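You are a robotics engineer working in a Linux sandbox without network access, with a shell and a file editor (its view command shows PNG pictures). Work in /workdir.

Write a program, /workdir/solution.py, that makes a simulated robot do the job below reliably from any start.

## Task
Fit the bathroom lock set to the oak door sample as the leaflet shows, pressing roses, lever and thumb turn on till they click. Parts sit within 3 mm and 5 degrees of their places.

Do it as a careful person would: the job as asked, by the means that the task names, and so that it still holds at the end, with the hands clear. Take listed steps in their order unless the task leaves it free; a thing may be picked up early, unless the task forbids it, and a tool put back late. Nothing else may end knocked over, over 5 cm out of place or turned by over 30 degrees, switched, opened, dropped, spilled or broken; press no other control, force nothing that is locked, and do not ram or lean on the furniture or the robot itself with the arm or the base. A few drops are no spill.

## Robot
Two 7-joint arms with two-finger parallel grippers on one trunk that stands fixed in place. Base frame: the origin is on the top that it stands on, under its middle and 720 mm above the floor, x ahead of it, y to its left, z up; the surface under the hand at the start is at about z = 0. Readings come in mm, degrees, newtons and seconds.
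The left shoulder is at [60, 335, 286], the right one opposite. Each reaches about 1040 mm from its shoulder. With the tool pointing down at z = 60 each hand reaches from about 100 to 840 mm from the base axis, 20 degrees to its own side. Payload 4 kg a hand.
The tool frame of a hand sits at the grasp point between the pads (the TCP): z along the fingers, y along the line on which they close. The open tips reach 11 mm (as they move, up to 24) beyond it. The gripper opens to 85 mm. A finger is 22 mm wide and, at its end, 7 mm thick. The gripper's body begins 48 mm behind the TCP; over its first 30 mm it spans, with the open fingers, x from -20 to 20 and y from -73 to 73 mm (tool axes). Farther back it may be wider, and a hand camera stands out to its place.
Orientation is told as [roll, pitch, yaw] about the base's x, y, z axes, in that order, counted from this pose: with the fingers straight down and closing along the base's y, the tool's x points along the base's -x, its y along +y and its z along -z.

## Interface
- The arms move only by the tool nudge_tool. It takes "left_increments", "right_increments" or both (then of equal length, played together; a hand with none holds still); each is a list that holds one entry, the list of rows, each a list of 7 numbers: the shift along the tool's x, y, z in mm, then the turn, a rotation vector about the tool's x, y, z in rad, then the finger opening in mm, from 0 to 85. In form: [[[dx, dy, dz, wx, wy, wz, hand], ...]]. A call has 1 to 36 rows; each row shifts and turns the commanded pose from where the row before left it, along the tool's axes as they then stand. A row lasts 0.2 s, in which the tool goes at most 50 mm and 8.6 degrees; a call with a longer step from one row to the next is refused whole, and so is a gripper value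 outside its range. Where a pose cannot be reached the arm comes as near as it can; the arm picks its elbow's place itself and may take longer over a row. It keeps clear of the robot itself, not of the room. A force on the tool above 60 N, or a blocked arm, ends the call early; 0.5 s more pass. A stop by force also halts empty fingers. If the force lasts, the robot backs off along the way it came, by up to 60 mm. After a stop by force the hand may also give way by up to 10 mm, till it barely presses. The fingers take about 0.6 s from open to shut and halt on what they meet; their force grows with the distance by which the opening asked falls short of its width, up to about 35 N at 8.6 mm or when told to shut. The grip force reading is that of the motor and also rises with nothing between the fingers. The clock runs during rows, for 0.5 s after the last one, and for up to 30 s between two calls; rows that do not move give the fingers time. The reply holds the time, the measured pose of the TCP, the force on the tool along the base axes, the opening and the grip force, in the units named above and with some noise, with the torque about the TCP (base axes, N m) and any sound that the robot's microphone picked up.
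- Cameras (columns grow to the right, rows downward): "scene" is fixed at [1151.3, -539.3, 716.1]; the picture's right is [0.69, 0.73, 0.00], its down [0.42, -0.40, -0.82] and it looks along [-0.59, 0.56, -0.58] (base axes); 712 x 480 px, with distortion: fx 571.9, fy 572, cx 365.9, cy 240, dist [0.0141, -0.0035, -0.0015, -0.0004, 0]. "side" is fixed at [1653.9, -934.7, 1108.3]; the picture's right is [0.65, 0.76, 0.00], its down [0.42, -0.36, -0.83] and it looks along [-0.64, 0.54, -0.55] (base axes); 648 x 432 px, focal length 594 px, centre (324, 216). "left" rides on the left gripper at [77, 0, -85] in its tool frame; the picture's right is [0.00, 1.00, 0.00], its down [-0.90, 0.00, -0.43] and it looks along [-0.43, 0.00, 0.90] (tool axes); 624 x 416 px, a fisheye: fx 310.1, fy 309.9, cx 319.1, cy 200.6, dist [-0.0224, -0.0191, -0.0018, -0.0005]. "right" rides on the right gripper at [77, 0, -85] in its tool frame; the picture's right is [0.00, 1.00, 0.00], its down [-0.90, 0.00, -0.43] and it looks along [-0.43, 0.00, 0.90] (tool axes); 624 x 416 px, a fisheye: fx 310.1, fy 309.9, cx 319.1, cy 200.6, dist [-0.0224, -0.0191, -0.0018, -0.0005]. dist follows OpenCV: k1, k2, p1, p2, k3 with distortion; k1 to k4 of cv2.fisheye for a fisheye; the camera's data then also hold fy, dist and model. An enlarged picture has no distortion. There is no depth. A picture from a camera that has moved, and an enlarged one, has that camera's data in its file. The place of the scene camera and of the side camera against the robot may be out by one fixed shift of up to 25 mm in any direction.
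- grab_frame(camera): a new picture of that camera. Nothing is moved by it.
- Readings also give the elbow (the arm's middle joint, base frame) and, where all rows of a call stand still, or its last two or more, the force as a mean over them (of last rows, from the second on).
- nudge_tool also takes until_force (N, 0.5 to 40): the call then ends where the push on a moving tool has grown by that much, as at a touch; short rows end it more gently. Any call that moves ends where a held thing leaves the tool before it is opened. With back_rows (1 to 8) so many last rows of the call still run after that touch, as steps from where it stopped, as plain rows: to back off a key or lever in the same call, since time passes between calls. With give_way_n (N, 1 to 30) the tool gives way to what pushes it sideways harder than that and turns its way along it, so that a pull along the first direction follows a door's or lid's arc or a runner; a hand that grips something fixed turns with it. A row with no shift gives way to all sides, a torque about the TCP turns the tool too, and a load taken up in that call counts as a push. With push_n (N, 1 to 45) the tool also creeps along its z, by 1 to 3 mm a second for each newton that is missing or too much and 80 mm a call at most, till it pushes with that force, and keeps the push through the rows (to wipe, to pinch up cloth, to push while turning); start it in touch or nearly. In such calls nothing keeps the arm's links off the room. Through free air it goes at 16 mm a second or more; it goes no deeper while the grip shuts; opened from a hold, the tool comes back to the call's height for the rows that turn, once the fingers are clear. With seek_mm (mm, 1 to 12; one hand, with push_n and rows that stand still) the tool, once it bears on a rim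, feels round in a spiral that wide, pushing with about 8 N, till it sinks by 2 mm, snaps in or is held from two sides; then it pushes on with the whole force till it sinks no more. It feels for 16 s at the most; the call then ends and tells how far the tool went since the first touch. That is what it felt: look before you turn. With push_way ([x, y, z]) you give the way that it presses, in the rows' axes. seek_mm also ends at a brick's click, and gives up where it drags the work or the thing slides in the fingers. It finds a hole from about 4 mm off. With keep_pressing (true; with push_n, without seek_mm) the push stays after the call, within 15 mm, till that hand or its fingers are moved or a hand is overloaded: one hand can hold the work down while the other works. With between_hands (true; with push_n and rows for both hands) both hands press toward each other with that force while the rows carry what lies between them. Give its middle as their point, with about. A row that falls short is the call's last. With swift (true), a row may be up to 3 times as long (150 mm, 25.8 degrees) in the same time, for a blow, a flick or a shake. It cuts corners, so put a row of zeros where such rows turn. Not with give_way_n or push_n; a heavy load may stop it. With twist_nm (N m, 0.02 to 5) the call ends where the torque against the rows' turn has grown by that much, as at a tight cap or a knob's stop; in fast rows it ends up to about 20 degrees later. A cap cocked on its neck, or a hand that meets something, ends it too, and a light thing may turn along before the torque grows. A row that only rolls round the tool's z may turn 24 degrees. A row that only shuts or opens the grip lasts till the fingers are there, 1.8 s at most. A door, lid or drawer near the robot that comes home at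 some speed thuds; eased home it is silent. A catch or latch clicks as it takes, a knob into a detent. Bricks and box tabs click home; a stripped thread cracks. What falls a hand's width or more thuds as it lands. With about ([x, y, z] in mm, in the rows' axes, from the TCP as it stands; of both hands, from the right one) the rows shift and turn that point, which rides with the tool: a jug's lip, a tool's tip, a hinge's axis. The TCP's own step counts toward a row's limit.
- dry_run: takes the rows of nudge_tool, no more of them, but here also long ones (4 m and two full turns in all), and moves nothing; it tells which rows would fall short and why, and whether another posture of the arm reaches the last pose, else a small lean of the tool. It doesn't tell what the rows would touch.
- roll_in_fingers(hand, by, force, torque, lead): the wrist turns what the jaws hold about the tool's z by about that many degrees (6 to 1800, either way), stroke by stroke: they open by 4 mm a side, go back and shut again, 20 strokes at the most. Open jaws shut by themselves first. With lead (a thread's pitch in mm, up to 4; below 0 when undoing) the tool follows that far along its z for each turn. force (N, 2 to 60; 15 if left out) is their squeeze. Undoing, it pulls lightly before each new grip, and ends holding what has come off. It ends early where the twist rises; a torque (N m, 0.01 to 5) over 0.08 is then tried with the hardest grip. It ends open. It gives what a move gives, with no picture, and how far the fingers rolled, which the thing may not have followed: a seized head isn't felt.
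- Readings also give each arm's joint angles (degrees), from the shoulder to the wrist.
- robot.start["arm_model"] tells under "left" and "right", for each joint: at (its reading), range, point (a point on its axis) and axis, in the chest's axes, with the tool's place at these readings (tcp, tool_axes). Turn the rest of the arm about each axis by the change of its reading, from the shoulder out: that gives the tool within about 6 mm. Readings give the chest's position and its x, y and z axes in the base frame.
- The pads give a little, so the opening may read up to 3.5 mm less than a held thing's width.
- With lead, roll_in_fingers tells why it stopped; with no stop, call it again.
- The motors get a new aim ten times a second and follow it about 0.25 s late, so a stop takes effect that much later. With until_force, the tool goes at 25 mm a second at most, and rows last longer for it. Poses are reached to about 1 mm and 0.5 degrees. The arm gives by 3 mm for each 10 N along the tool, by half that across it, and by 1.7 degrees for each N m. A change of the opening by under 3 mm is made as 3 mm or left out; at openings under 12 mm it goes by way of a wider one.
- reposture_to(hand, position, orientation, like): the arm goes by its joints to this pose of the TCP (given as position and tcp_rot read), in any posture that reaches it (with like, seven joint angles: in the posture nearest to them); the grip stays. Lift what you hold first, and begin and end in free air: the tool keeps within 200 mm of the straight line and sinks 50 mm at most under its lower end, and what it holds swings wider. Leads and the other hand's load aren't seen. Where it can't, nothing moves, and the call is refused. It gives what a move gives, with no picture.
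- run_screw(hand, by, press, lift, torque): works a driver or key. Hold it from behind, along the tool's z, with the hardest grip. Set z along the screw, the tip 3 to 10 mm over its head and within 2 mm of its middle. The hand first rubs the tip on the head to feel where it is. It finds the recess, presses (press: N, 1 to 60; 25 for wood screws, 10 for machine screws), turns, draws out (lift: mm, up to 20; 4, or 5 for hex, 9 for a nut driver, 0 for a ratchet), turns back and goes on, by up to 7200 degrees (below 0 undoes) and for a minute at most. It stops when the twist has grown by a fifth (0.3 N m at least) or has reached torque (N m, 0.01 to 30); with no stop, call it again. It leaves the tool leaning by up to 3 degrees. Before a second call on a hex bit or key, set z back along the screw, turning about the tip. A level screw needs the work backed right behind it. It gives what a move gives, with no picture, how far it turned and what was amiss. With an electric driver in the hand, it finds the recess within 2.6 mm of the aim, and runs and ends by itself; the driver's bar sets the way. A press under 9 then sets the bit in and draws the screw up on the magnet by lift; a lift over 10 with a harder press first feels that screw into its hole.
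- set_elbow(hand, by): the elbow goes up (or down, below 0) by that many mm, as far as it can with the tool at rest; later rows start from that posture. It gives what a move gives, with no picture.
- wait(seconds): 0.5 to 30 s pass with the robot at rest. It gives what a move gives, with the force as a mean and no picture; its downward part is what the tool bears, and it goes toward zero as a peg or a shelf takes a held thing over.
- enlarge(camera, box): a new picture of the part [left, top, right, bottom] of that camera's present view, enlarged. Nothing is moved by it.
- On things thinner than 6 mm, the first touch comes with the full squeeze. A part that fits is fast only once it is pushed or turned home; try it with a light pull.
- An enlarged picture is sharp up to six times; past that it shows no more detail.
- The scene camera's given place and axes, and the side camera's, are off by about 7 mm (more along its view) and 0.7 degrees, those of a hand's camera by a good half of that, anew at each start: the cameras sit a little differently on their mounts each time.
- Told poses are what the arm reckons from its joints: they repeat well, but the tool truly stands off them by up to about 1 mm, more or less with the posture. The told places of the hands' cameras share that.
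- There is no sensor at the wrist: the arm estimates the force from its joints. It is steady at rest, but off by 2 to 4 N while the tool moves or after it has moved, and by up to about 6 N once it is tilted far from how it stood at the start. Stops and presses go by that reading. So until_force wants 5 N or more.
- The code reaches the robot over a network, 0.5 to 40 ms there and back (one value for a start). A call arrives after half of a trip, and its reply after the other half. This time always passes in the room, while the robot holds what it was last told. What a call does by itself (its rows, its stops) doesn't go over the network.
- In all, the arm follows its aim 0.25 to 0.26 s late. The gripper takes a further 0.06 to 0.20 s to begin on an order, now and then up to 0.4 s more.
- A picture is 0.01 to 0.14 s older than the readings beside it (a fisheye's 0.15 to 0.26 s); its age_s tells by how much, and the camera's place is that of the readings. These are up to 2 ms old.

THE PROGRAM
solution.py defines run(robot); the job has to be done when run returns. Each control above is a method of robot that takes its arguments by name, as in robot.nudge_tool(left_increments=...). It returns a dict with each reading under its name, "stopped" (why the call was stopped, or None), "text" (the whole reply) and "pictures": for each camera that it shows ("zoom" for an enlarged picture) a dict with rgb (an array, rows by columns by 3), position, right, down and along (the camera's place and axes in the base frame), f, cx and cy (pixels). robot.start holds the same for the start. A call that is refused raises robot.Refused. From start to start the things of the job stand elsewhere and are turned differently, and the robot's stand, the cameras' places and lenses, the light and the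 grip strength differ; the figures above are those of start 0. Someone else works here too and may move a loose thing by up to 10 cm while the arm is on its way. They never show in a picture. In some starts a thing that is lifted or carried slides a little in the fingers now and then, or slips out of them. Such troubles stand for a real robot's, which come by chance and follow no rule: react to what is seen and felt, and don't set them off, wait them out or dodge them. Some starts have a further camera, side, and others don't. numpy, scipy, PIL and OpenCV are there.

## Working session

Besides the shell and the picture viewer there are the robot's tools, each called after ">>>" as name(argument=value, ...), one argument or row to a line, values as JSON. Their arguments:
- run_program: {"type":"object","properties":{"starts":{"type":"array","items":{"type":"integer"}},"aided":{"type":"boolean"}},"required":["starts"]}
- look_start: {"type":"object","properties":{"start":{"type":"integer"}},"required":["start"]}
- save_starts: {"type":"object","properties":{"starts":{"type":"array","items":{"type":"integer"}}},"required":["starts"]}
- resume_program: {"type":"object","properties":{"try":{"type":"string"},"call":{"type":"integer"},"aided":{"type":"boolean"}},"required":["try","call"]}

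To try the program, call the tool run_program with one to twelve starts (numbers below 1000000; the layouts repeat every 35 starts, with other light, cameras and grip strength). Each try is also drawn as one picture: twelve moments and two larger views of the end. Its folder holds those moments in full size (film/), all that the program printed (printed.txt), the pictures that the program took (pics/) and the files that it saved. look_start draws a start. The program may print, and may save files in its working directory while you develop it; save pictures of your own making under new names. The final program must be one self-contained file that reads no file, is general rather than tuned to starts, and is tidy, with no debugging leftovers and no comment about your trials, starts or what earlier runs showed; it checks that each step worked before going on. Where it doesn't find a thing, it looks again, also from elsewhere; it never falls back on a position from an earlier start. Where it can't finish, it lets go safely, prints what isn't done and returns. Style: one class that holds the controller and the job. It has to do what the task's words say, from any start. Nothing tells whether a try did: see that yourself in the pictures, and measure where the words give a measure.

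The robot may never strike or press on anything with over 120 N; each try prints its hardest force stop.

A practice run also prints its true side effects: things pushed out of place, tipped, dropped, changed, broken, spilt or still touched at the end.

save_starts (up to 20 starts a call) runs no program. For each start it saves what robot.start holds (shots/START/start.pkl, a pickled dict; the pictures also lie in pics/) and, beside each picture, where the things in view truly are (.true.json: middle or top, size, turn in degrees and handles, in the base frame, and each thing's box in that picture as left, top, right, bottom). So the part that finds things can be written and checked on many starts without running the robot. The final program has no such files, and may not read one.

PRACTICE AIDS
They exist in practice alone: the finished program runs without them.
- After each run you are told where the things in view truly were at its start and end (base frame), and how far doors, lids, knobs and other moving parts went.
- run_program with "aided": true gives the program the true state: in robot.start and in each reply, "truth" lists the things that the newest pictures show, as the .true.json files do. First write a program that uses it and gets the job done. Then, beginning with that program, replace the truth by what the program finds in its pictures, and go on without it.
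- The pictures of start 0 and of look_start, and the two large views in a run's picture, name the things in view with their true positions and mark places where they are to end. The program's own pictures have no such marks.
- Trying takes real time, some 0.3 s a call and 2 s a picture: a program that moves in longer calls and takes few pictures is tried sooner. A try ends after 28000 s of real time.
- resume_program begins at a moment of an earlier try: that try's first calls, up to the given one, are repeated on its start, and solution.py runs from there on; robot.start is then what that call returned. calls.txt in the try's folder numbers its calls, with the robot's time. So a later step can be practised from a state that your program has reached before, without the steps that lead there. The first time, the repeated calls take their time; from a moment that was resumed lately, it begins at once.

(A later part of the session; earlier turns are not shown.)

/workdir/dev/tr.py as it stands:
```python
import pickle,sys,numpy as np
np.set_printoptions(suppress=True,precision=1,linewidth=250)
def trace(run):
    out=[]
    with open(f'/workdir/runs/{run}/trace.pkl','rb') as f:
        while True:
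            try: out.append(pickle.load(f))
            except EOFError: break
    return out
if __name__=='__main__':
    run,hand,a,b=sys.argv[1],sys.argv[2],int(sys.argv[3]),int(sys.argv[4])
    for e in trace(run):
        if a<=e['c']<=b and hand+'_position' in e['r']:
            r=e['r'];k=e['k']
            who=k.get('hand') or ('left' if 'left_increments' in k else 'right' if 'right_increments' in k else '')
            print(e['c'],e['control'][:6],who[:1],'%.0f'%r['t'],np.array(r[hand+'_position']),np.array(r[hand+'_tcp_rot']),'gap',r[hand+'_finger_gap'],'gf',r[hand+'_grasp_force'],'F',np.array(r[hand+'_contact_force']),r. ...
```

```bash
cd /workdir && for r in "433 442" "448 457" "490 498" "575 583" "615 623" "667 676" "709 719"; do for h in left right; do python3 dev/tr.py 040_start47 $h $r | grep " ${h:0:1} " | grep nudge | cut -c1-190; done; echo; done; sed -n 1,174p src/20_models.py
```

```text
436 nudge_ r 973 [483.5  24.1 143.7] [   0.    -4.3 -108.4] gap 0.0 gf 36.6 F [-0.8 -0.6 -0.4]  
437 nudge_ r 974 [482.5  19.1  79.2] [   0.    -4.3 -108.4] gap 0.0 gf 37.9 F [-1.9  1.1 -1.9]  
438 nudge_ r 976 [481.5  17.4  43.9] [   0.    -4.4 -108.4] gap 0.0 gf 37.4 F [-1.9  2.1  0.1]  
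439 nudge_ r 977 [483.7  16.4  37.5] [   0.2   -4.1 -108.6] gap 0.0 gf 37.9 F [-0.5 -0.1  5.5]  
440 nudge_ r 980 [474.1 -26.7  24. ] [   0.2   -3.2 -108.3] gap 0.0 gf 37.0 F [-0.3  6.8 10. ]  
441 nudge_ r 982 [476.6 -19.5 113.8] [   0.3   -3.1 -108.3] gap 0.0 gf 37.2 F [-3.3 -0.8 -3. ]  

451 nudge_ r 1008 [472.2  28.  148.7] [ -0.1  -4.9 -99.2] gap 0.0 gf 37.0 F [-2.5  1.  -2.9]  
452 nudge_ r 1009 [471.5  22.9  84.2] [  0.   -4.7 -98.8] gap 0.0 gf 37.6 F [-0.6  0.5 -0.8]  
453 nudge_ r 1012 [471.1  20.2  48.9] [  0.   -4.7 -98.8] gap 0.0 gf 37.7 F [-1.3  1.2  0.7]  
454 nudge_ r 1013 [471.3  19.6  43.6] [  0.   -4.7 -98.8] gap 0.0 gf 37.3 F [-2.3 -1.6 -1.2]  es on the row's line, as far along as the tool got
455 nudge_ r 1016 [462.5 -22.3  24.2] [  0.3  -3.6 -98.7] gap 0.0 gf 37.7 F [-3.8  7.4  6.1]  
456 nudge_ r 1018 [463.5 -13.5 104.7] [  0.3  -3.4 -98.6] gap 0.0 gf 37.9 F [ 0.2  1.  -1.2]  

492 nudge_ l 1088 [425.9 -40.2 120. ] [  0.2 -42.1  62. ] gap 0.0 gf 33.8 F [ 0.1  0.5 -1.3]  
493 nudge_ l 1090 [446.7  -1.6  71.6] [  0.1 -42.1  62.5] gap 0.0 gf 33.4 F [-0.3 -0.3 -1.7]  
494 nudge_ l 1092 [457.   19.   45.9] [  0.1 -42.1  62.5] gap 0.0 gf 34.5 F [ 0.3  0.  -2. ]  
495 nudge_ l 1093 [457.6  17.9  39.2] [ -0.4 -42.1  62.7] gap 0.0 gf 33.6 F [-0.1  1.   0.7]  es on the row's line, as far along as the tool got
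496 nudge_ l 1096 [462.1 -27.9  24.8] [ -0.2 -42.8  62.9] gap 0.0 gf 33.6 F [-0.1  6.2  9.1]  
497 nudge_ l 1098 [430.2 -86.4  86.2] [ -0.2 -42.7  62.9] gap 0.0 gf 34.1 F [-0.1  0.9 -1.9]  

577 nudge_ l 1242 [422.  -20.2 131. ] [ -0.3 -32.1  51.4] gap 0.0 gf 33.9 F [ 0.6  1.3 -1. ]  
578 nudge_ l 1242 [444.1   7.4  76.4] [ -0.2 -32.2  51.4] gap 0.0 gf 33.7 F [ 0.6  1.4 -0.1]  
579 nudge_ l 1245 [455.6  21.7  46.9] [  0.3 -32.2  51.1] gap 0.0 gf 34.5 F [ 0.8  1.7 -0.8]  
580 nudge_ l 1246 [455.6  20.6  40.4] [  0.3 -32.2  51.1] gap 0.0 gf 34.1 F [ 0.6  0.1 -1. ]  es on the row's line, as far along as the tool got
581 nudge_ l 1249 [462.  -25.6  26. ] [  0.5 -32.7  51.2] gap 0.0 gf 33.8 F [0.2 6.4 6.9]  
582 nudge_ l 1251 [429.  -66.7  98.1] [  0.6 -32.6  51.3] gap 0.0 gf 33.6 F [ 1.1  2.1 -1.2]  

617 nudge_ l 1318 [398.  -35.7 108.5] [  0.4 -50.2  47.4] gap 0.0 gf 33.6 F [ 0.6 -0.4 -2.3]  
618 nudge_ l 1319 [431.7   1.5  66.5] [  0.4 -50.3  47.5] gap 0.0 gf 33.5 F [ 1.  -0.1 -0.9]  
619 nudge_ l 1321 [449.5  21.5  44.3] [ -0.3 -50.3  48.1] gap 0.0 gf 34.3 F [ 1.4 -0.5 -1.1]  
620 nudge_ l 1322 [449.5  21.1  38.2] [ -0.4 -50.3  48.1] gap 0.0 gf 33.3 F [0.9 0.  0.4]  es on the row's line, as far along as the tool got
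621 nudge_ l 1326 [452.8 -26.6  23.6] [ -0.1 -50.9  48.2] gap 0.0 gf 33.8 F [0.5 5.  7.4]  
622 nudge_ l 1327 [401.4 -83.6  74.8] [ -0.5 -50.6  48.5] gap 0.0 gf 34.2 F [ 0.7  0.1 -3. ]  

670 nudge_ r 1420 [453.9 -51.6 116.3] [ -0.3 -44.   90.8] gap 0.0 gf 37.5 F [-2.5 -1.1 -0.9]  
671 nudge_ r 1421 [453.2  -5.9  69.7] [  0.2 -43.7  90.6] gap 0.0 gf 37.8 F [-1.  -0.6 -2.3]  
672 nudge_ r 1423 [452.9  18.5  44.3] [  0.2 -43.7  90.7] gap 0.0 gf 37.4 F [-1.4 -1.3 -0.7]  
673 nudge_ r 1424 [452.8  17.9  34.6] [  0.1 -43.7  90.7] gap 0.0 gf 37.0 F [-1.2 -0.5  2.4]  
674 nudge_ r 1427 [442.5 -26.1  24.8] [ -0.5 -44.7  91.2] gap 0.0 gf 37.4 F [-0.5  6.5  6.4]  
675 nudge_ r 1429 [443.2 -95.4  88.6] [ -0.8 -44.7  91.2] gap 0.0 gf 37.3 F [ 0.  -0.5 -1. ]  

713 nudge_ r 1507 [458.4 -67.6  92.5] [ -0.1  57.8 -90.3] gap 0.0 gf 37.2 F [-1.1 -2.4 -0.3]  
714 nudge_ r 1508 [457.4 -12.8  57.6] [ -0.3  57.8 -90.4] gap 0.0 gf 36.8 F [-2.3 -3.4 -1.7]  
715 nudge_ r 1511 [458.3  17.7  39.1] [ -0.2  57.8 -90.3] gap 0.0 gf 37.8 F [-0.2 -2.5 -1.1]  
716 nudge_ r 1512 [459.1  16.5  33.3] [  0.   57.8 -90.3] gap 0.0 gf 38.0 F [-1.5 -2.  -1. ]  es on the row's line, as far along as the tool got
717 nudge_ r 1515 [445.1 -26.5  21. ] [  0.5  58.8 -89.7] gap 0.0 gf 37.3 F [-1.  4.  8.]  
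718 nudge_ r 1517 [ 445.1 -111.8   62.7] [  0.8  58.8 -89.6] gap 0.0 gf 37.2 F [-1.3 -1.  -2.2]  



# ---------------------------------------------------------------- the things, measured in mm
# Door axes: origin on the table under the middle of the mortised edge, y into the door.

DOOR_TOP, MORTISE_Z, BACKSET, ROSE_TOP = 66.0, 44.0, 57.0, 75.0
LATCH_X, BOLT_X, LUG_X = -45.0, 40.0, 19.0
HALF_TURN = [np.eye(4), turn(Z, 180)]
FIRM = (20, 30, 40, 48)


def shape(solids, edges, **more):
    points = skin(solids, 3.0 if max(s.half.max() for s in solids) < 80 else 12.0)
    middle = (points[:, :3].min(0) + points[:, :3].max(0)) / 2
    arms = np.sqrt(points[:, :3].var(0).sum() - points[:, :3].var(0))
    return SimpleNamespace(solids=solids, edges=np.concatenate(edges), points=points[:, :3], normals=points[:, 3:],
                           middle=middle, arms=arms, radius=norm(points[:, :3] - middle, axis=1).max(), **more)


def door_shape():
    body = box((-100, 100), (0, 130), (22, DOOR_TOP))
    edges = [edges_of(body, 3)]
    for x, recess in ((LATCH_X, 29.3), (BOLT_X, 22.8)):
        edges += [circle(np.array([x + dx, BACKSET, DOOR_TOP]), Z, r, step=1)
                  for dx, r in ((0, 7.7), (LUG_X, 3.05), (-LUG_X, 3.05))]
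        edges.append(rectangle(np.array([x, 0, MORTISE_Z]), recess * X, 13.25 * Z, 3))
    return shape([body], edges)


def tube_shape(plate, tongue, tongue_fillet, ring, square, colour):
    """Latch or bolt: origin in the middle of the faceplate's front, y along the body."""
    solids = [box((-10, 10), (3, 73), (-8, 8)), box((-plate, plate), (0, 3), (-12.5, 12.5), 0.8),
              box((-8, 8), (-tongue, 1), (-5.5, 5.5), tongue_fillet)]
    edges = [edges_of(s, 1.2) for s in solids]
    for up in (1, -1):
        follower = np.array([0, BACKSET, 8.0 * up])
        edges += [circle(follower, up * Z, 8.15, step=0.8), circle(follower, up * Z, ring, step=1.2),
                  rectangle(follower, up * square * X, square * Y, 1.0)]
    return shape(solids, edges, colour=colour, lean=25, way=Y, depth=73, nose=73 * Y, symmetries=[np.eye(4)],
                 pushed=(24, (0, -11, -6), (10, 18)))


def spindle_shape(half, length, colour):
    """Origin in the middle of the lower end."""
    bar = box((-half, half), (-half, half), (0, length))
    symmetries = [flip @ turn(Z, a) for flip in (np.eye(4), shift(z=length) @ turn(X, 180)) for a in range(0, 360, 90)]
    coarse, fine = (edges_of(bar._replace(half=bar.half - (0.1, 0.1, 0.3)), step) for step in (0.9, 0.4))
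    edges = [coarse[np.abs(coarse[:, 5]) > 0.5], fine[np.abs(fine[:, 5]) < 0.5]]
    return shape([bar], edges, colour=colour, lean=180, way=-Z, depth=54, nose=0 * Z, symmetries=symmetries,
                 length=length, pushed=(0, (0, 0, length), (12,)))


def rose_shape():
    """Origin in the middle of the underside, the two lugs along x."""
    disc = rod((0, 0, 0), (0, 0, 8), 26)
    lugs = [rod((x, 0, -length), (x, 0, 0), r) for x in (-LUG_X, LUG_X) for length, r in ((7.5, 2.9), (9, 2))]
    lug_edges = [edge for x in (-LUG_X, LUG_X) for edge in (
        line((x, 0, -7.5), (x, 0, 0), 0 * Z, 0 * Z, 2.9, 0.4), circle(x * X, -Z, 2.9, step=0.7), circle(x * X - 9 * Z, -Z, 2, step=0.6))]
    faces = [circle(9 * Z, Z, 25, step=1.2), circle(9 * Z, Z, 8.45, step=0.8), circle(0 * Z, -Z, 8.45, step=0.8)]
    rose = shape([disc] + lugs, [edges_of(disc, 1.5)] + faces, colour='steel', lean=30, way=-Z, depth=28, nose=0 * Z,
                 symmetries=HALF_TURN, pushed=(28, (0, 0, 9), FIRM))
    solid = norm(rose.points[:, :2], axis=1) > 8.5
    rose.points, rose.normals = rose.points[solid], rose.normals[solid]
    rose.lugs = SimpleNamespace(solids=rose.solids, edges=np.concatenate(lug_edges), middle=0 * Z)
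    return rose


def socket_parts(square, hub_radius, hub_top):
    solids = [rod((0, 0, 1), (0, 0, 5), 8), rod((0, 0, 5), (0, 0, hub_top), hub_radius)]
    edges = [edges_of(s, 1.0) for s in solids]
    return solids, edges + [circle(0 * Z, -Z, 7.1, step=1.0), rectangle(0 * Z, square * Y, square * X, 0.5)]


def lever_shape():
    """Origin in the mouth of the socket, the grip along y."""
    solids, edges = socket_parts(4.35, 10.5, 27)
    bend = [(0, 10 - 10 * np.cos(a), 30.5 + 10 * np.sin(a)) for a in np.radians([0, 30, 60, 90])]
    spine = [(0, 0, 27)] + bend + [(0, 115.5, 40.5)]
    for a, b in zip(spine, spine[1:]):
        solids.append(rod(a, b, 9.5))
        edges.append(line(a, b, 0 * Z, 0 * Z, 9.5, 0.7))
    return shape(solids, edges + [circle(np.array(spine[-1]), Y, 9.5, True, 1.0)], colour='steel', lean=180,
                 way=-Z, depth=22, nose=0 * Z, symmetries=[np.eye(4)], pushed=(0, (0, -4.5, 49.6), FIRM))


def thumb_turn_shape():
    """Origin in the mouth of the socket, the wing along y."""
    solids, edges = socket_parts(3.4, 11.5, 18)
    wing = box((-4.5, 4.5), (-18, 18), (16, 33), 3)
    return shape(solids + [wing], edges + [edges_of(wing, 0.6)], colour='steel', lean=180,
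                 way=-Z, depth=14, nose=0 * Z, symmetries=HALF_TURN, pushed=(0, (0, 0, 33), FIRM))


def leaflet_shape():
    """The stand is a tent; its printed side faces -y."""
    foot, ridge, back = np.array([0, -96.0, 0]), np.array([0, 38.0, 265]), np.array([0, 96.0, 0])
    sheets = [Solid(frame((a + b) / 2, b - a, X), np.array([1, 210, norm(b - a) / 2]), 0.0, False)
              for a, b in ((foot, ridge), (back, ridge))]
    sheets += [box((-210, 210), (-96 + 0.5 * z, 125 - 0.3 * z), (0, z)) for z in (60, 120, 180)]
    return shape(sheets, [rectangle((foot + ridge) / 2 + 1.2 * Z, 210 * X, (ridge - foot) / 2, 4)])


DOOR, LEAFLET, ROSE = door_shape(), leaflet_shape(), rose_shape()
BOARDS = [box((-355, -155), (-30, 95), (0, 6)), box((155, 355), (-50, 105), (0, 14))]
PLINTH = box((-125, 125), (10, 130), (0, 22))
RACKS = BOARDS + [box((-340, -310), (-15, 81), (6, 26)), box((-274, -260), (0, 60), (6, 14)),
                  box((-194, -180), (0, 60), (6, 14)), box((318, 342), (66, 82), (14, 45)),
                  box((262, 268), (-18, -12), (14, 26)), box((326, 334), (-24, -16), (14, 26))]
FIXTURES = DOOR.solids + [PLINTH] + RACKS
STATION = shape(DOOR.solids + BOARDS + [PLINTH], [DOOR.edges] + [edges_of(s, 6) for s in BOARDS + [PLINTH]])
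LADDER = [box((-300, 300), (376, 824), (-700, 200)), box((-258, 258), (376, 392), (180, 324))] + [
    Solid(frame((281 * k, 600, 175), (-0.28 * k, 0, 1), Y), np.array([depth, width, 930]), 0.0, False)
    for k in (1, -1) for depth, width in ((29, 222), (44, 195))]
WORKTOP = box((-520, 560), (-400, 335), (-50, 50))
TABLE = box((-2000, 2000), (-2000, 2000), (-100, 0))
APRON = box((-60, 55), (-70, 0), (0, 50))
LEAFLET_ZONE = box((40, 600), (105, 380), (0, 270))
SHAPES = {'latch': tube_shape(28.5, 11, 2.5, 6.2, 4.5, 'steel'), 'bolt': tube_shape(22, 2, 0.6, 4.8, 3.5, 'brass'),
          'thick spindle': spindle_shape(4, 80, 'steel'), 'thin spindle': spindle_shape(3, 72, 'brass'),
          'rose': ROSE, 'lever': lever_shape(), 'thumb turn': thumb_turn_shape()}
SPINDLE_RACK = {'thick spindle': shift(-325, 65, 6), 'thin spindle': shift(-325, 0, 6)}
SEATS = {'latch': shift(LATCH_X, 0, MORTISE_Z), 'bolt': shift(BOLT_X, 0, MORTISE_Z),
         'thick spindle': shift(LATCH_X, BACKSET, 12), 'thin spindle': shift(BOLT_X, BACKSET, 12),
         'first rose': shift(LATCH_X, BACKSET, DOOR_TOP), 'second rose': shift(BOLT_X, BACKSET, DOOR_TOP),
         'lever': shift(LATCH_X, BACKSET, 70), 'thumb turn': shift(BOLT_X, BACKSET, 70)}
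TUBES = ('latch', 'bolt')
THROUGH = {'thick spindle': 'latch', 'thin spindle': 'bolt'}
CLICKING = {'first rose': 'thick spindle', 'second rose': 'thin spindle', 'lever': 'thick spindle', 'thumb turn': 'thin spindle'}


def shape_of(name):
    return SHAPES['rose' if name.endswith('rose') else name]


# The robot: its mast and arm columns in the base frame, a hand in the tool frame.

DOWN = np.diag([-1.0, 1.0, -1.0, 1.0])
MAST = [rod((0, 0, 0), (0, 0, 50), 47), box((-100, 68), (-30, 30), (45, 128)), rod((5, 0, 100), (-200, 0, 900), 20)]
SPINE_RADII = np.array([48.0] * 7 + [39.0] * 4)
OPEN = 85.0


def tip_reach(gap):
    """How far the fingertips stand beyond the grasp point."""
    return np.sqrt(57.5 ** 2 - (gap / 2 - 5.7) ** 2) - 33.1


@lru_cache
def fingers(gap):
    tip, solids = tip_reach(gap), []
    for k in (1, -1):
        def span(a, b):
            return sorted((k * (gap / 2 + a), k * (gap / 2 + b)))
        solids += [box((-11, 11), span(0, 7.5), (tip - 38, tip)), box((-9, 9), span(7, 14), (tip - 40, tip - 6)),
                   box((-19, 19), span(2, 16), (tip - 52, tip - 37)),
                   rod((0, k * (gap / 2 + 21), tip - 47), (0, k * (53 + gap / 11), -62 - 0.3 * gap), 12)]
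        solids += [rod((x, k * (gap / 2 + 8), tip - 44), (x, k * 13, -77), 7) for x in (-12, 12)]
    return solids


PALM = [box((-20, 20), (-42, 42), (-98, -62)), rod((0, 0, -95), (0, 0, -200), 39), box((62, 92), (-13, 13), (-110, -79)),
        box((35, 65), (-8, 8), (-118, -96)), box((-53, -26), (-18, 18), (-118, -78)), box((30, 74), (-46, 46), (-162, -126))]


@lru_cache
def hand_balls(gap):
    return balls(fingers(gap) + PALM, 27)


@lru_cache
def hand_skin(gap):
    """Points on a hand: fine on the fingers' ends, coarser farther back."""
    fine, coarse = skin(fingers(gap), 4)[:, :3], skin(fingers(gap) + PALM, 13)[:, :3]
    return np.concatenate([fine[fine[:, 2] > tip_reach(gap) - 26], coarse[coarse[:, 2] <= tip_reach(gap) - 26]])
```

```bash
cd /workdir && cat src/45_grasps.py src/65_parts.py
```

```text
# ---------------------------------------------------------------- grasps (tool poses in a part's axes)

Grasp = namedtuple('Grasp', 'pose width cost fits point closing')


def around(axis, vector, step=15):
    return [moved(turn(axis, a), vector) for a in range(0, 180, step)]


def from_above(point, closing, width, depth, tilts, cost=0.0):
    """Grasps both ways round and tilted about the closing line, with the fingers' lowest corner depth below the point."""
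    for way, tilt in product((1, -1), sorted({k * t for t in tilts for k in (1, -1)})):
        angle = np.radians(abs(tilt))
        beyond = (depth - 11 * np.sin(angle)) / np.cos(angle)
        m = frame(point, -Z, way * closing) @ turn(Y, tilt) @ shift(z=beyond - tip_reach(width))
        yield Grasp(m, width, cost + abs(tilt) / 14, True, point, closing)


def pads_only(name, grasp):
    """Whether the hand keeps clear of the part, but for its pads."""
    gap = grasp.width + 4
    points = hand_skin(gap) + (tip_reach(grasp.width) - tip_reach(gap)) * Z
    return distance(shape_of(name).solids, moved(grasp.pose, points)).min() > 1.2


@lru_cache
def fitting_grasps(name):
    """The grasps in which a part can be put into its seat."""
    if name in TUBES:
        grasps = [g._replace(cost=g.cost + 1.5 * (g.pose[1, 0] > 0))
                  for y in (17, 20, 24) for g in from_above(y * Y, X, 20, 6.5, (0, 10, 20), (y - 17) / 5)]
    elif name in SPINDLE_RACK:
        width, _, length = 2 * shape_of(name).solids[0].half
        grasps = [g for closing in (X, Y) for g in from_above((length - 7) * Z, closing, int(width), 6.5, (0, 12, 24))]
    elif name == 'lever':
        grasps = from_above((0, 8, 40.5), X, 19, 12.5, (0, 10))
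    elif name == 'thumb turn':
        grasps = from_above(26 * Z, X, 9, 6, (0, 10))
    else:
        grasps = [g for closing in around(Z, X) for g in from_above(4.5 * Z, closing, 52, 3.2, (0, 10, 19))]
    return [g for g in grasps if pads_only(name, g)]


def pinch_lines(name):
    """Middle, direction and length of lines along which a part can be pinched, and how poor a hold that is."""
    if name in TUBES:
        plate = int(2 * shape_of(name).solids[1].half[0])
        lines = [(y * Y, way, width, abs(y - 35) / 30) for y in (20, 35, 50, 66) for way, width in ((X, 20), (Z, 16))]
        return lines + [(1.5 * Y, X, plate, 3)] + [(35.5 * Y, Y, 75, 2)] * (name == 'bolt')
    if name in SPINDLE_RACK:
        width, _, length = 2 * shape_of(name).solids[0].half
        return [(share * length * Z, way, int(width), 0) for share in (0.15, 0.35, 0.5, 0.65, 0.85) for way in (X, Y)]
    if name == 'lever':
        return ([((0, y, 40.5), way, 19, abs(y - 60) / 25) for y in range(18, 110, 15) for way in around(Y, X, 10)]
                + [(16 * Z, way, 21, 2.5) for way in around(Z, X, 10)])
    if name == 'thumb turn':
        return ([(23 * Z, Y, 36, 0), (26 * Z, X, 9, 1), (16.5 * Z, Z, 32, 2)]
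                + [(z * Z, way, 23, 1) for z in (7, 11) for way in around(Z, X, 10)])
    return [(4 * Z, way, 52, 0) for way in around(Z, X)]


def rough_grasps(name, part, random, count):
    """Grasps that serve only to lift a part that lies in the given pose. A bar with flat sides
    rocks into line with the pads, so they may close more level than it lies."""
    down = -part[2, :3]
    lines = [entry for entry in pinch_lines(name) if abs(entry[1] @ down) < 0.4]
    odds = np.array([np.exp(-5 * abs(closing @ down)) for _, closing, _, _ in lines])
    for k in random.choice(len(lines), count, p=odds / odds.sum()) if lines else ():
        point, closing, width, cost = lines[k]
        lean, depth, side = random.uniform(-55, 55), random.uniform(0.5, min(1 + width / 2, 8)), random.triangular(-8, 0, 8)
        pads = unit(closing - (name in SPINDLE_RACK) * (closing @ down) * down) * random.choice((1, -1))
        m = frame(point, down - (pads @ down) * pads, pads) @ turn(Y, lean) @ shift(side, 0, depth - tip_reach(width))
        yield Grasp(m, width, cost + abs(lean) / 25 + 5 / (depth + 1) + abs(side) / 8 - 0.6, False, point, closing)


def clamped(part, grasp):
    """The part's pose in the tool's axes once the pads have centred it and set its pinched faces square."""
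    point, closing = moved(part, grasp.point), part[:3, :3] @ grasp.closing
    rock = np.degrees(np.cross(closing * np.sign(closing[1]), Y))
    return pose(point * (1, 0, 1)) @ twist(np.r_[0, 0, 0, rock]) @ pose(-point) @ part


def hand_gap(tools, gap, solids):
    """For each tool pose, how far a hand with that finger gap keeps from the solids."""
    points = hand_skin(round(gap))
    coarse = 3.0 * (points[:, 2] < tip_reach(round(gap)) - 26)
    return np.concatenate([(clearance(solids, carried(some, points), 16) - coarse).min(1)
                           for some in np.array_split(tools, len(tools) // 100 + 1)])


def spread_for(width, play):
    return min(width + 2 * play, OPEN)


def approach_room(tool, width, obstacles, margin):
    """The widest opening with which the hand gets to the tool pose, and the room that it has; or None."""
    if hand_gap(tool[None], width, obstacles + [TABLE])[0] > margin:
        for play in (9, 6, 4, 2.5)[:3 if margin > 1 else 4]:
            way_in = np.array([tool @ shift(z=-back) for back in (0, 8, 20, 50)])
            if hand_gap(way_in, spread_for(width, play), obstacles + [TABLE]).min() > margin:
                return spread_for(width, play), hand_gap(way_in[1:], spread_for(width, play), obstacles).min()
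    return None


def takeovers(name, grip, width):
    """The fitting grasps that a second hand can take while the first holds the part in that grip:
    each with its cost and with the symmetry that it goes by."""
    giver = placed(grip, fingers(round(width)) + fingers(min(round(width) + 14, OPEN)) + PALM)
    found = []
    for symmetry, g in product(shape_of(name).symmetries, fitting_grasps(name)):
        tool = symmetry @ g.pose
        if tool[:3, 2] @ grip[:3, 2] > 0.75:
            continue
        room = hand_gap(tool[None], g.width, giver)[0]
        if room > 2:
            way_in = np.array([tool @ shift(z=-back) for back in (0, 12, 30)])
            way_out = np.array([grip @ shift(z=-back) for back in (12, 30)])
            room = min(room, hand_gap(way_in, spread_for(g.width, 6), giver).min(),
                       hand_gap(way_out, spread_for(width, 7), placed(tool, fingers(g.width) + PALM)).min())
        if room > 2:
            found.append((g.cost + 2 * ramp(room, 8, 2), symmetry, g))
    return sorted(found, key=rating)


def suits_fitting(name, grip, width):
    """Whether the part can be put in and pressed home from this grip."""
    off_axis = norm(moved(grip, tip_reach(width) * Z)[:2])
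    return width == fitting_grasps(name)[0].width and grip[2, 2] < -0.85 and (name in TUBES or off_axis < 16)

    def get_bearings(self):
        """Finds the door sample, how the cameras sit, the leaflet's stand and the parts."""
        views = [self.find_door()]
        for hand, margin in (('right', 30), ('left', 22)):
            self.margin = margin
            self.calibrate(hand, views)
        self.parts = {name: self.door @ m for name, m in SPINDLE_RACK.items()}
        self.rest('left')
        scene = self.photo('scene', moved(self.door, (80, 60, 40)), 560)
        x, match = fit(STATION, [scene], lambda x, v: inv(v.camera @ twist(x)) @ self.door,
                       (18, 18, 18, 0.7, 0.7, 0.7), (40, 25, 12, 6, 3, 2))
        self.fixes['scene'], scene.camera = twist(x), scene.camera @ twist(x)
        self.scene_agrees = match > 0.33
        leaflet, match = find_leaflet(views[:1] + [scene] * self.scene_agrees, self.door)
        self.leaflet = leaflet if match > 0.22 else None
        self.survey()

    def read(self, view):
        return read_metal(view, self.door, self.furniture())

    def nearest_hand(self, point):
        return min(HANDS, key=lambda hand: norm(point - self.chains[hand].points[1]))

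    def survey(self):
        """Looks over the whole worktop for the loose parts."""
        spots = moved(self.door, SURVEY + self.random.normal(0, (25, 25, 0), np.shape(SURVEY)) * (self.surveys > 0))
        leans = ((0, 15, 30, 42), (30, 42), (20, 50))[self.surveys % 3]
        self.surveys += 1
        views = []
        for hand in HANDS:
            self.rest(OTHER[hand])
            for spot in spots:
                if self.nearest_hand(spot) == hand:
                    with suppress(Setback):
                        views.append(self.read(self.look(hand, spot, 240, (380, 430), leans)))
        if self.scene_agrees:
            self.rest(HANDS[-1])
            views.append(self.read(self.photo('scene', moved(self.door, (20, 0, 20)), 520)))
        held = [load.name for load in self.loads.values() if load]
        self.parts = {n: m for n, m in self.parts.items() if n in (*self.fitted, *SPINDLE_RACK, *held)}
        self.identify(views)
        for colour in {shape_of(name).colour for name in SEATS if name not in self.parts}:
            patches = [unclaimed(patch, self.parts) for patch in metal_spots(views, self.door, colour)]
            for patch in [patch for patch in patches if len(patch) > 20][:4]:
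                if any(shape_of(name).colour == colour for name in SEATS if name not in self.parts):
                    with suppress(Setback):
                        self.identify(self.close_views(patch.mean(0) + 15 * Z, 120))
        return views

    def identify(self, views):
        missing = [name for name in SEATS if name not in self.parts]
        fixed = self.furniture() + self.columns()
        self.parts = identify(missing, self.parts, views, self.door, fixed, self.random, self.surveys > 1)

    def close_views(self, point, radius, without=(), targets=None):
        """Two looks at the point from different sides."""
        first = self.nearest_hand(point)
        for hand in (first, OTHER[first]):
            views = []
            with suppress(Setback):
                self.rest(OTHER[hand])
                for leans in ((0, 15, 30, 45), (30, 45)):
                    view = self.look(hand, point, radius, (230, 280), leans, earlier=views, without=without, targets=targets)
                    views.append(self.read(view))
                return views
        raise Setback('neither hand can get a look at it')

    def locate(self, name):
        """Finds from close by exactly how a loose part lies."""
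        model, guess = shape_of(name), self.parts[name]
        middle = moved(guess, model.middle)
        try:
            views = self.close_views(middle, model.radius + 40, [name])
        except Setback:
            self.forget(name)
            raise
        if name in SPINDLE_RACK and abs(guess[2, 2]) > 0.97:
            self.parts[name], match = fit_pose(model, views, guess, (1.5, 1.5, 1, 0.7, 0.7, 5), (3, 1.5, 0.7), self.furniture())
            if match > 0.2:
                return
        spots = middle * (1, 1, 0) + floor_at(self.door, middle) * Z + self.random.normal(0, (12, 12, 0), (50, 3))
        lean = 180 if guess[2, 2] < 0.85 else model.lean
        found = settle(model, views, guess, self.furniture()), search(model, views, spots, self.random, self.furniture(), lean)
        score, part = max(found, key=rating)
        self.parts[name] = bedded(model, part, self.furniture() + [TABLE])
        if score < SURE + 0.08 * (name in SPINDLE_RACK):
            self.forget(name)
            raise Setback('it is no longer where it was')

    def fixed_solids(self):
        return self.furniture() + solids_of({name: self.parts[name] for name in self.fitted})

    def anchored(self, view, point):
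        """The view with its camera shifted so that the door sample, near the point, is where it is known to be."""
        rims = [ROSE.edges + np.r_[SEATS[n][:3, 3], [0] * 10] for n in self.fitted if n.endswith('rose')]
        solids = DOOR.solids + solids_of({name: SEATS[name] for name in self.fitted})
        sample_piece = SimpleNamespace(solids=solids, edges=np.concatenate([DOOR.edges] + rims), middle=moved(inv(self.door), point))
        loads = [s for h, load in self.loads.items() if load for s in placed(self.load_pose(h), shape_of(load.name).solids)]
        view.slack = 0.1
        door, match = fit_pose(sample_piece, [view], self.door, (1, 1, 1, 0.15, 0.15, 0.15), (3, 1.5, 0.8, 0.6), loads)
        if match > 0.25:
            view.camera = self.door @ inv(door) @ view.camera
        view.slack = 0.2 if match > 0.25 else 1.0
        return view

    def in_seat(self, name, views):
        """The pose on the way into its seat in which the part best explains the views, and how well it shows there."""
        model, seat, screens = shape_of(name), self.door @ SEATS[name], self.fixed_solids()
        guesses = [seat @ pose(-short * model.way - out * Y) for short in np.arange(0, min(model.depth, 50), 1.5)
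                   for out in ((0, 2, 4) if name in THROUGH else (0,))]
        likely = sorted(guesses[1:] + [self.parts.get(name, seat)], key=lambda m: -evidence(model, views, m, screens, 1.0))
        found = [fit_pose(model, views, m, (1, 1, 1, 1, 1, 2), (2.5, 1.2, 0.7), screens)[0] for m in [seat] + likely[:4]]
        part = max(found, key=lambda m: evidence(model, views, m, screens))
        votes = support(model, views, part, screens)
        return part, votes.sum() / (len(votes) + 10)

    def examine(self, name):
        """Looks at the part's seat, and tells whether the part is in it or on the way in. An empty
        mortise has the edges of a flush faceplate, so that counts only for one that was pushed there."""
        model, seat = shape_of(name), self.door @ SEATS[name]
        pushed = name in self.parts and self.offset(name)[0] < 2 * FLUSH
        targets = moved(seat, thinned(model.points, 150))
        targets = targets[distance(self.fixed_solids(), targets) > 1]
        point = moved(seat, -6 * Y) if name in TUBES else targets.mean(0)
        views = self.close_views(point, 90, [name], targets)
        self.parts[name], shown = self.in_seat(name, [self.anchored(view, point) for view in views])
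        flush = name in TUBES and self.offset(name)[0] < FLUSH
        if not (pushed if flush else shown > (0.17 if pushed else 0.25)):
            self.forget(name)
        return name in self.parts

    def forget(self, name):
        self.parts.pop(name, None)
```

```bash
cd /workdir && sed -n 1,246p src/10_geom.py
```

```text
"""Fits a bathroom lock set to an oak door sample, in the leaflet's order: latch, bolt, the two spindles,
the two roses, lever and thumb turn.

Everything is found by matching edge models to the pictures of the hands' cameras. Each part is picked up,
passed to the other hand or laid down afresh until the grip suits, lined up with its seat in two views,
slid in by feel, and pushed until it clicks or is felt to be home.
"""
from collections import namedtuple
from contextlib import suppress
from functools import lru_cache
from itertools import product
from operator import itemgetter
from types import SimpleNamespace

import cv2
import numpy as np
from scipy.spatial.transform import Rotation

X, Y, Z = np.eye(3)
inv = np.linalg.inv
norm = np.linalg.norm
rating = itemgetter(0)


# ---------------------------------------------------------------- poses (4 x 4, mm)

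def unit(v):
    v = np.asarray(v, float)
    return v / np.maximum(norm(v, axis=-1, keepdims=True), 1e-9)


def pose(position=(0, 0, 0), axes=np.eye(3)):
    m = np.eye(4)
    m[:3, :3], m[:3, 3] = axes, position
    return m


def shift(x=0.0, y=0.0, z=0.0):
    return pose((x, y, z))


def turn(axis, degrees):
    return pose(axes=cv2.Rodrigues(unit(axis) * np.radians(degrees))[0])


def twist(six):
    """A pose from a shift in mm and a rotation vector in degrees."""
    return pose(six[:3], cv2.Rodrigues(np.radians(six[3:6]))[0])


def untwist(m):
    return np.r_[m[:3, 3], Rotation.from_matrix(m[:3, :3]).as_rotvec(degrees=True)]


def euler_angles(m):
    """Roll, pitch and yaw in degrees."""
    yaw = np.degrees(np.arctan2(m[1, 0], m[0, 0]))
    rest = turn(Z, -yaw) @ m
    return np.degrees([np.arctan2(-rest[1, 2], rest[1, 1]), np.arctan2(-rest[2, 0], rest[0, 0]), np.radians(yaw)]).tolist()


def frame(position, z, y):
    """The pose with that z axis and its y axis as near to y as can be."""
    z = unit(z)
    x = unit(np.cross(y, z))
    return pose(position, np.c_[x, np.cross(z, x), z])


def moved(m, points):
    return np.asarray(points, float) @ m[:3, :3].T + m[:3, 3]


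def carried(poses, points):
    """The points under each of many poses."""
    return np.asarray(points, float) @ poses[..., :3, :3].swapaxes(-1, -2) + poses[..., None, :3, 3]


def thinned(points, count):
    return points[::len(points) // count + 1]


def apart(a, b):
    """Distance and angle between two poses."""
    six = untwist(inv(a) @ b)
    return norm(six[:3]), norm(six[3:])


# ---------------------------------------------------------------- solids and their edges

Solid = namedtuple('Solid', 'frame half fillet round')


def box(xs, ys, zs, fillet=0.0):
    bounds = np.array([xs, ys, zs], float)
    return Solid(pose(bounds.mean(1)), np.ptp(bounds, axis=1) / 2, fillet, False)


def rod(a, b, radius, fillet=0.0):
    a, b = np.array(a, float), np.array(b, float)
    across = Y if abs(unit(b - a)[1]) < 0.9 else X
    half = np.array([radius, radius, norm(b - a) / 2])
    return Solid(frame((a + b) / 2, b - a, across), half, fillet, True)


def placed(m, solids):
    return [s._replace(frame=m @ s.frame) for s in solids]


def distance(solids, points):
    """Signed distance from each point to the nearest of the solids."""
    points = np.asarray(points, np.float32)
    nearest = np.full(points.shape[:-1], 1e4, np.float32)
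    flat = points.reshape(-1, 3).T
    for s in solids:
        back = inv(s.frame).astype(np.float32)
        q = np.abs(back[:3, :3] @ flat + back[:3, 3:])
        if s.round:
            q = np.stack([np.hypot(q[0], q[1]), q[2]])
        q -= (s.half[-len(q):, None] - s.fillet).astype(np.float32)
        d = np.sqrt((np.maximum(q, 0) ** 2).sum(0)) + np.minimum(q.max(0), 0) - s.fillet
        nearest = np.minimum(nearest, d.reshape(nearest.shape))
    return nearest


def clearance(solids, points, horizon=70.0):
    """Like distance, but it stops counting at the horizon and so can skip far solids."""
    flat = np.reshape(points, (-1, 3))
    low, high = flat.min(0) - horizon, flat.max(0) + horizon
    near = [s for s in solids
            if (np.abs(s.frame[:3, 3] - (low + high) / 2) < np.abs(s.frame[:3, :3]) @ s.half + (high - low) / 2).all()]
    return np.minimum(distance(near, points), horizon)


def balls(solids, size):
    """Rows of centre and radius, of balls that cover the solids."""
    found = []
    for s in solids:
        counts = np.ceil(2 * s.half / size).astype(int)
        counts[:2] = 1 if s.round else counts[:2]
        cell = s.half / counts
        centres = np.array(list(product(*(c * np.arange(1 - n, n, 2) for c, n in zip(cell, counts)))))
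        found.append(np.c_[moved(s.frame, centres), np.full(len(centres), norm(cell[s.round:]))])
    return np.concatenate(found)


def hidden(solids, points, eye, start=0.8):
    """Which points have one of the solids between them and the eye."""
    blocked = np.zeros(len(points), bool)
    for s in solids:
        back = inv(s.frame)
        p = moved(back, points)
        d = moved(back, eye) - p
        length = norm(d, axis=1)
        d = np.where(np.abs(d) < 1e-6, 1e-6, d) / length[:, None]
        half = s.half - 0.1 - 0.35 * s.fillet
        a, b = (-half - p) / d, (half - p) / d
        near, far = np.minimum(a, b).max(1), np.maximum(a, b).min(1)
        if s.round:
            dd, pd = (d[:, :2] ** 2).sum(1), (p[:, :2] * d[:, :2]).sum(1)
            inside = pd ** 2 - dd * ((p[:, :2] ** 2).sum(1) - half[0] ** 2)
            root = np.sqrt(np.maximum(inside, 0))
            near, far = np.maximum(near, (-pd - root) / dd), np.minimum(far, (-pd + root) / dd)
        blocked |= np.maximum(near, start) < np.minimum(far, length)
    return blocked


def skin(solids, step):
    """Points on the outside of the solids and their normals."""
    found = []
    for s in solids:
        grid = [np.linspace(-h, h, int(np.ceil(2 * h / step)) + 1) for h in s.half]
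        if s.round:
            p = np.array([(r * np.cos(a), r * np.sin(a), z) for r in np.arange(s.half[0], 0, -step)
                          for a in np.linspace(0, 2 * np.pi, max(6, int(7 * r / step)), endpoint=False)
                          for z in (grid[2] if r == s.half[0] else grid[2][[0, -1]])])
        else:
            faces = [np.meshgrid(*(g[[0, -1]] if i == k else g for i, g in enumerate(grid))) for k in range(3)]
            p = np.unique(np.concatenate([np.reshape(f, (3, -1)).T for f in faces]), axis=0)
        p = moved(s.frame, p)
        d = distance([s], p)
        normal = unit(np.stack([distance([s], p + e) - distance([s], p - e) for e in 0.2 * np.eye(3)], 1))
        found.append(np.c_[p - normal * d[:, None], normal])
    found = np.concatenate(found)
    return found[distance(solids, found[:, :3]) > -0.05]


# An edge sample is a row: point, tangent, the two neighbouring normals, radius.
# With a radius it lies on the axis of a rounded surface and shows only as an outline.

def line(a, b, n1, n2, radius=0.0, step=1.5):
    a, b = np.array(a, float), np.array(b, float)
    count = max(3, int(norm(b - a) / step))
    at = (np.arange(count) + 1) / (count + 1)
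    return np.c_[a + at[:, None] * (b - a), np.tile(np.r_[unit(b - a), n1, n2, radius], (count, 1))]


def circle(centre, normal, radius, rim=False, step=1.5):
    """A circle on a face; a rim also shows when only the wall below it does."""
    axes = frame(centre, normal, Y if abs(normal[1]) < 0.9 else X)[:3, :3]
    a = np.linspace(0, 2 * np.pi, max(12, int(2 * np.pi * radius / step)), endpoint=False)
    out = np.c_[np.cos(a), np.sin(a), 0 * a] @ axes.T
    face = np.tile(normal, (len(a), 1))
    return np.c_[centre + radius * out, np.cross(normal, out), face, out if rim else face, 0 * a]


def rectangle(centre, u, v, step=1.5):
    """A rectangle with the half sides u and v on the face whose normal is u x v."""
    n = unit(np.cross(u, v))
    c = [centre + a * u + b * v for a, b in ((-1, -1), (1, -1), (1, 1), (-1, 1))]
    return np.concatenate([line(c[i - 1], c[i], n, n, step=step) for i in range(4)])


def edges_of(s, step=1.5):
    inner = s.half - s.fillet
    if s.round:
        parts = [line(-inner[2] * Z, inner[2] * Z, 0 * Z, 0 * Z, s.half[0], step / 2)]
        if not s.fillet:
            parts += [circle(k * s.half[2] * Z, k * Z, s.half[0], True, step) for k in (1, -1)]
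    else:
        parts = []
        for i, j, k in product(range(3), (1, -1), (1, -1)):
            along, n1, n2 = np.roll(np.eye(3), -i, 0) * [[1], [j], [k]]
            middle = (n1 + n2) * inner
            parts.append(line(middle - along * inner, middle + along * inner, n1, n2, s.fillet, step))
    rows = np.concatenate(parts)
    rows[:, :12] = (rows[:, :12].reshape(-1, 3) @ s.frame[:3, :3].T).reshape(-1, 12)
    rows[:, :3] += s.frame[:3, 3]
    return rows


def visible_edges(model, eye, screens=()):
    """Points and tangents of the model's edges as seen from the eye (all in the model's axes)."""
    p, t, n1, n2 = (model.edges[:, i:i + 3] for i in (0, 3, 6, 9))
    radius = model.edges[:, 12]
    sight = unit(eye - p)
    side = unit(np.cross(t, sight))
    wedge = n1 + n2
    alternate = 1 - 2 * (np.arange(len(p)) % 2)
    side *= np.where(wedge.any(1), np.sign((side * wedge).sum(1)), alternate)[:, None]
    outline = np.minimum((side * n1).sum(1), (side * n2).sum(1)) >= 0
    facing = np.maximum((sight * n1).sum(1), (sight * n2).sum(1)) > 0.12
    keep = np.where(radius > 0, outline, facing) & (np.abs((sight * t).sum(1)) < 0.97)
    p = p + radius[:, None] * side
    index = np.flatnonzero(keep)
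    index = index[~hidden(list(model.solids) + list(screens), p[index], eye)]
    return p[index], t[index], index
```

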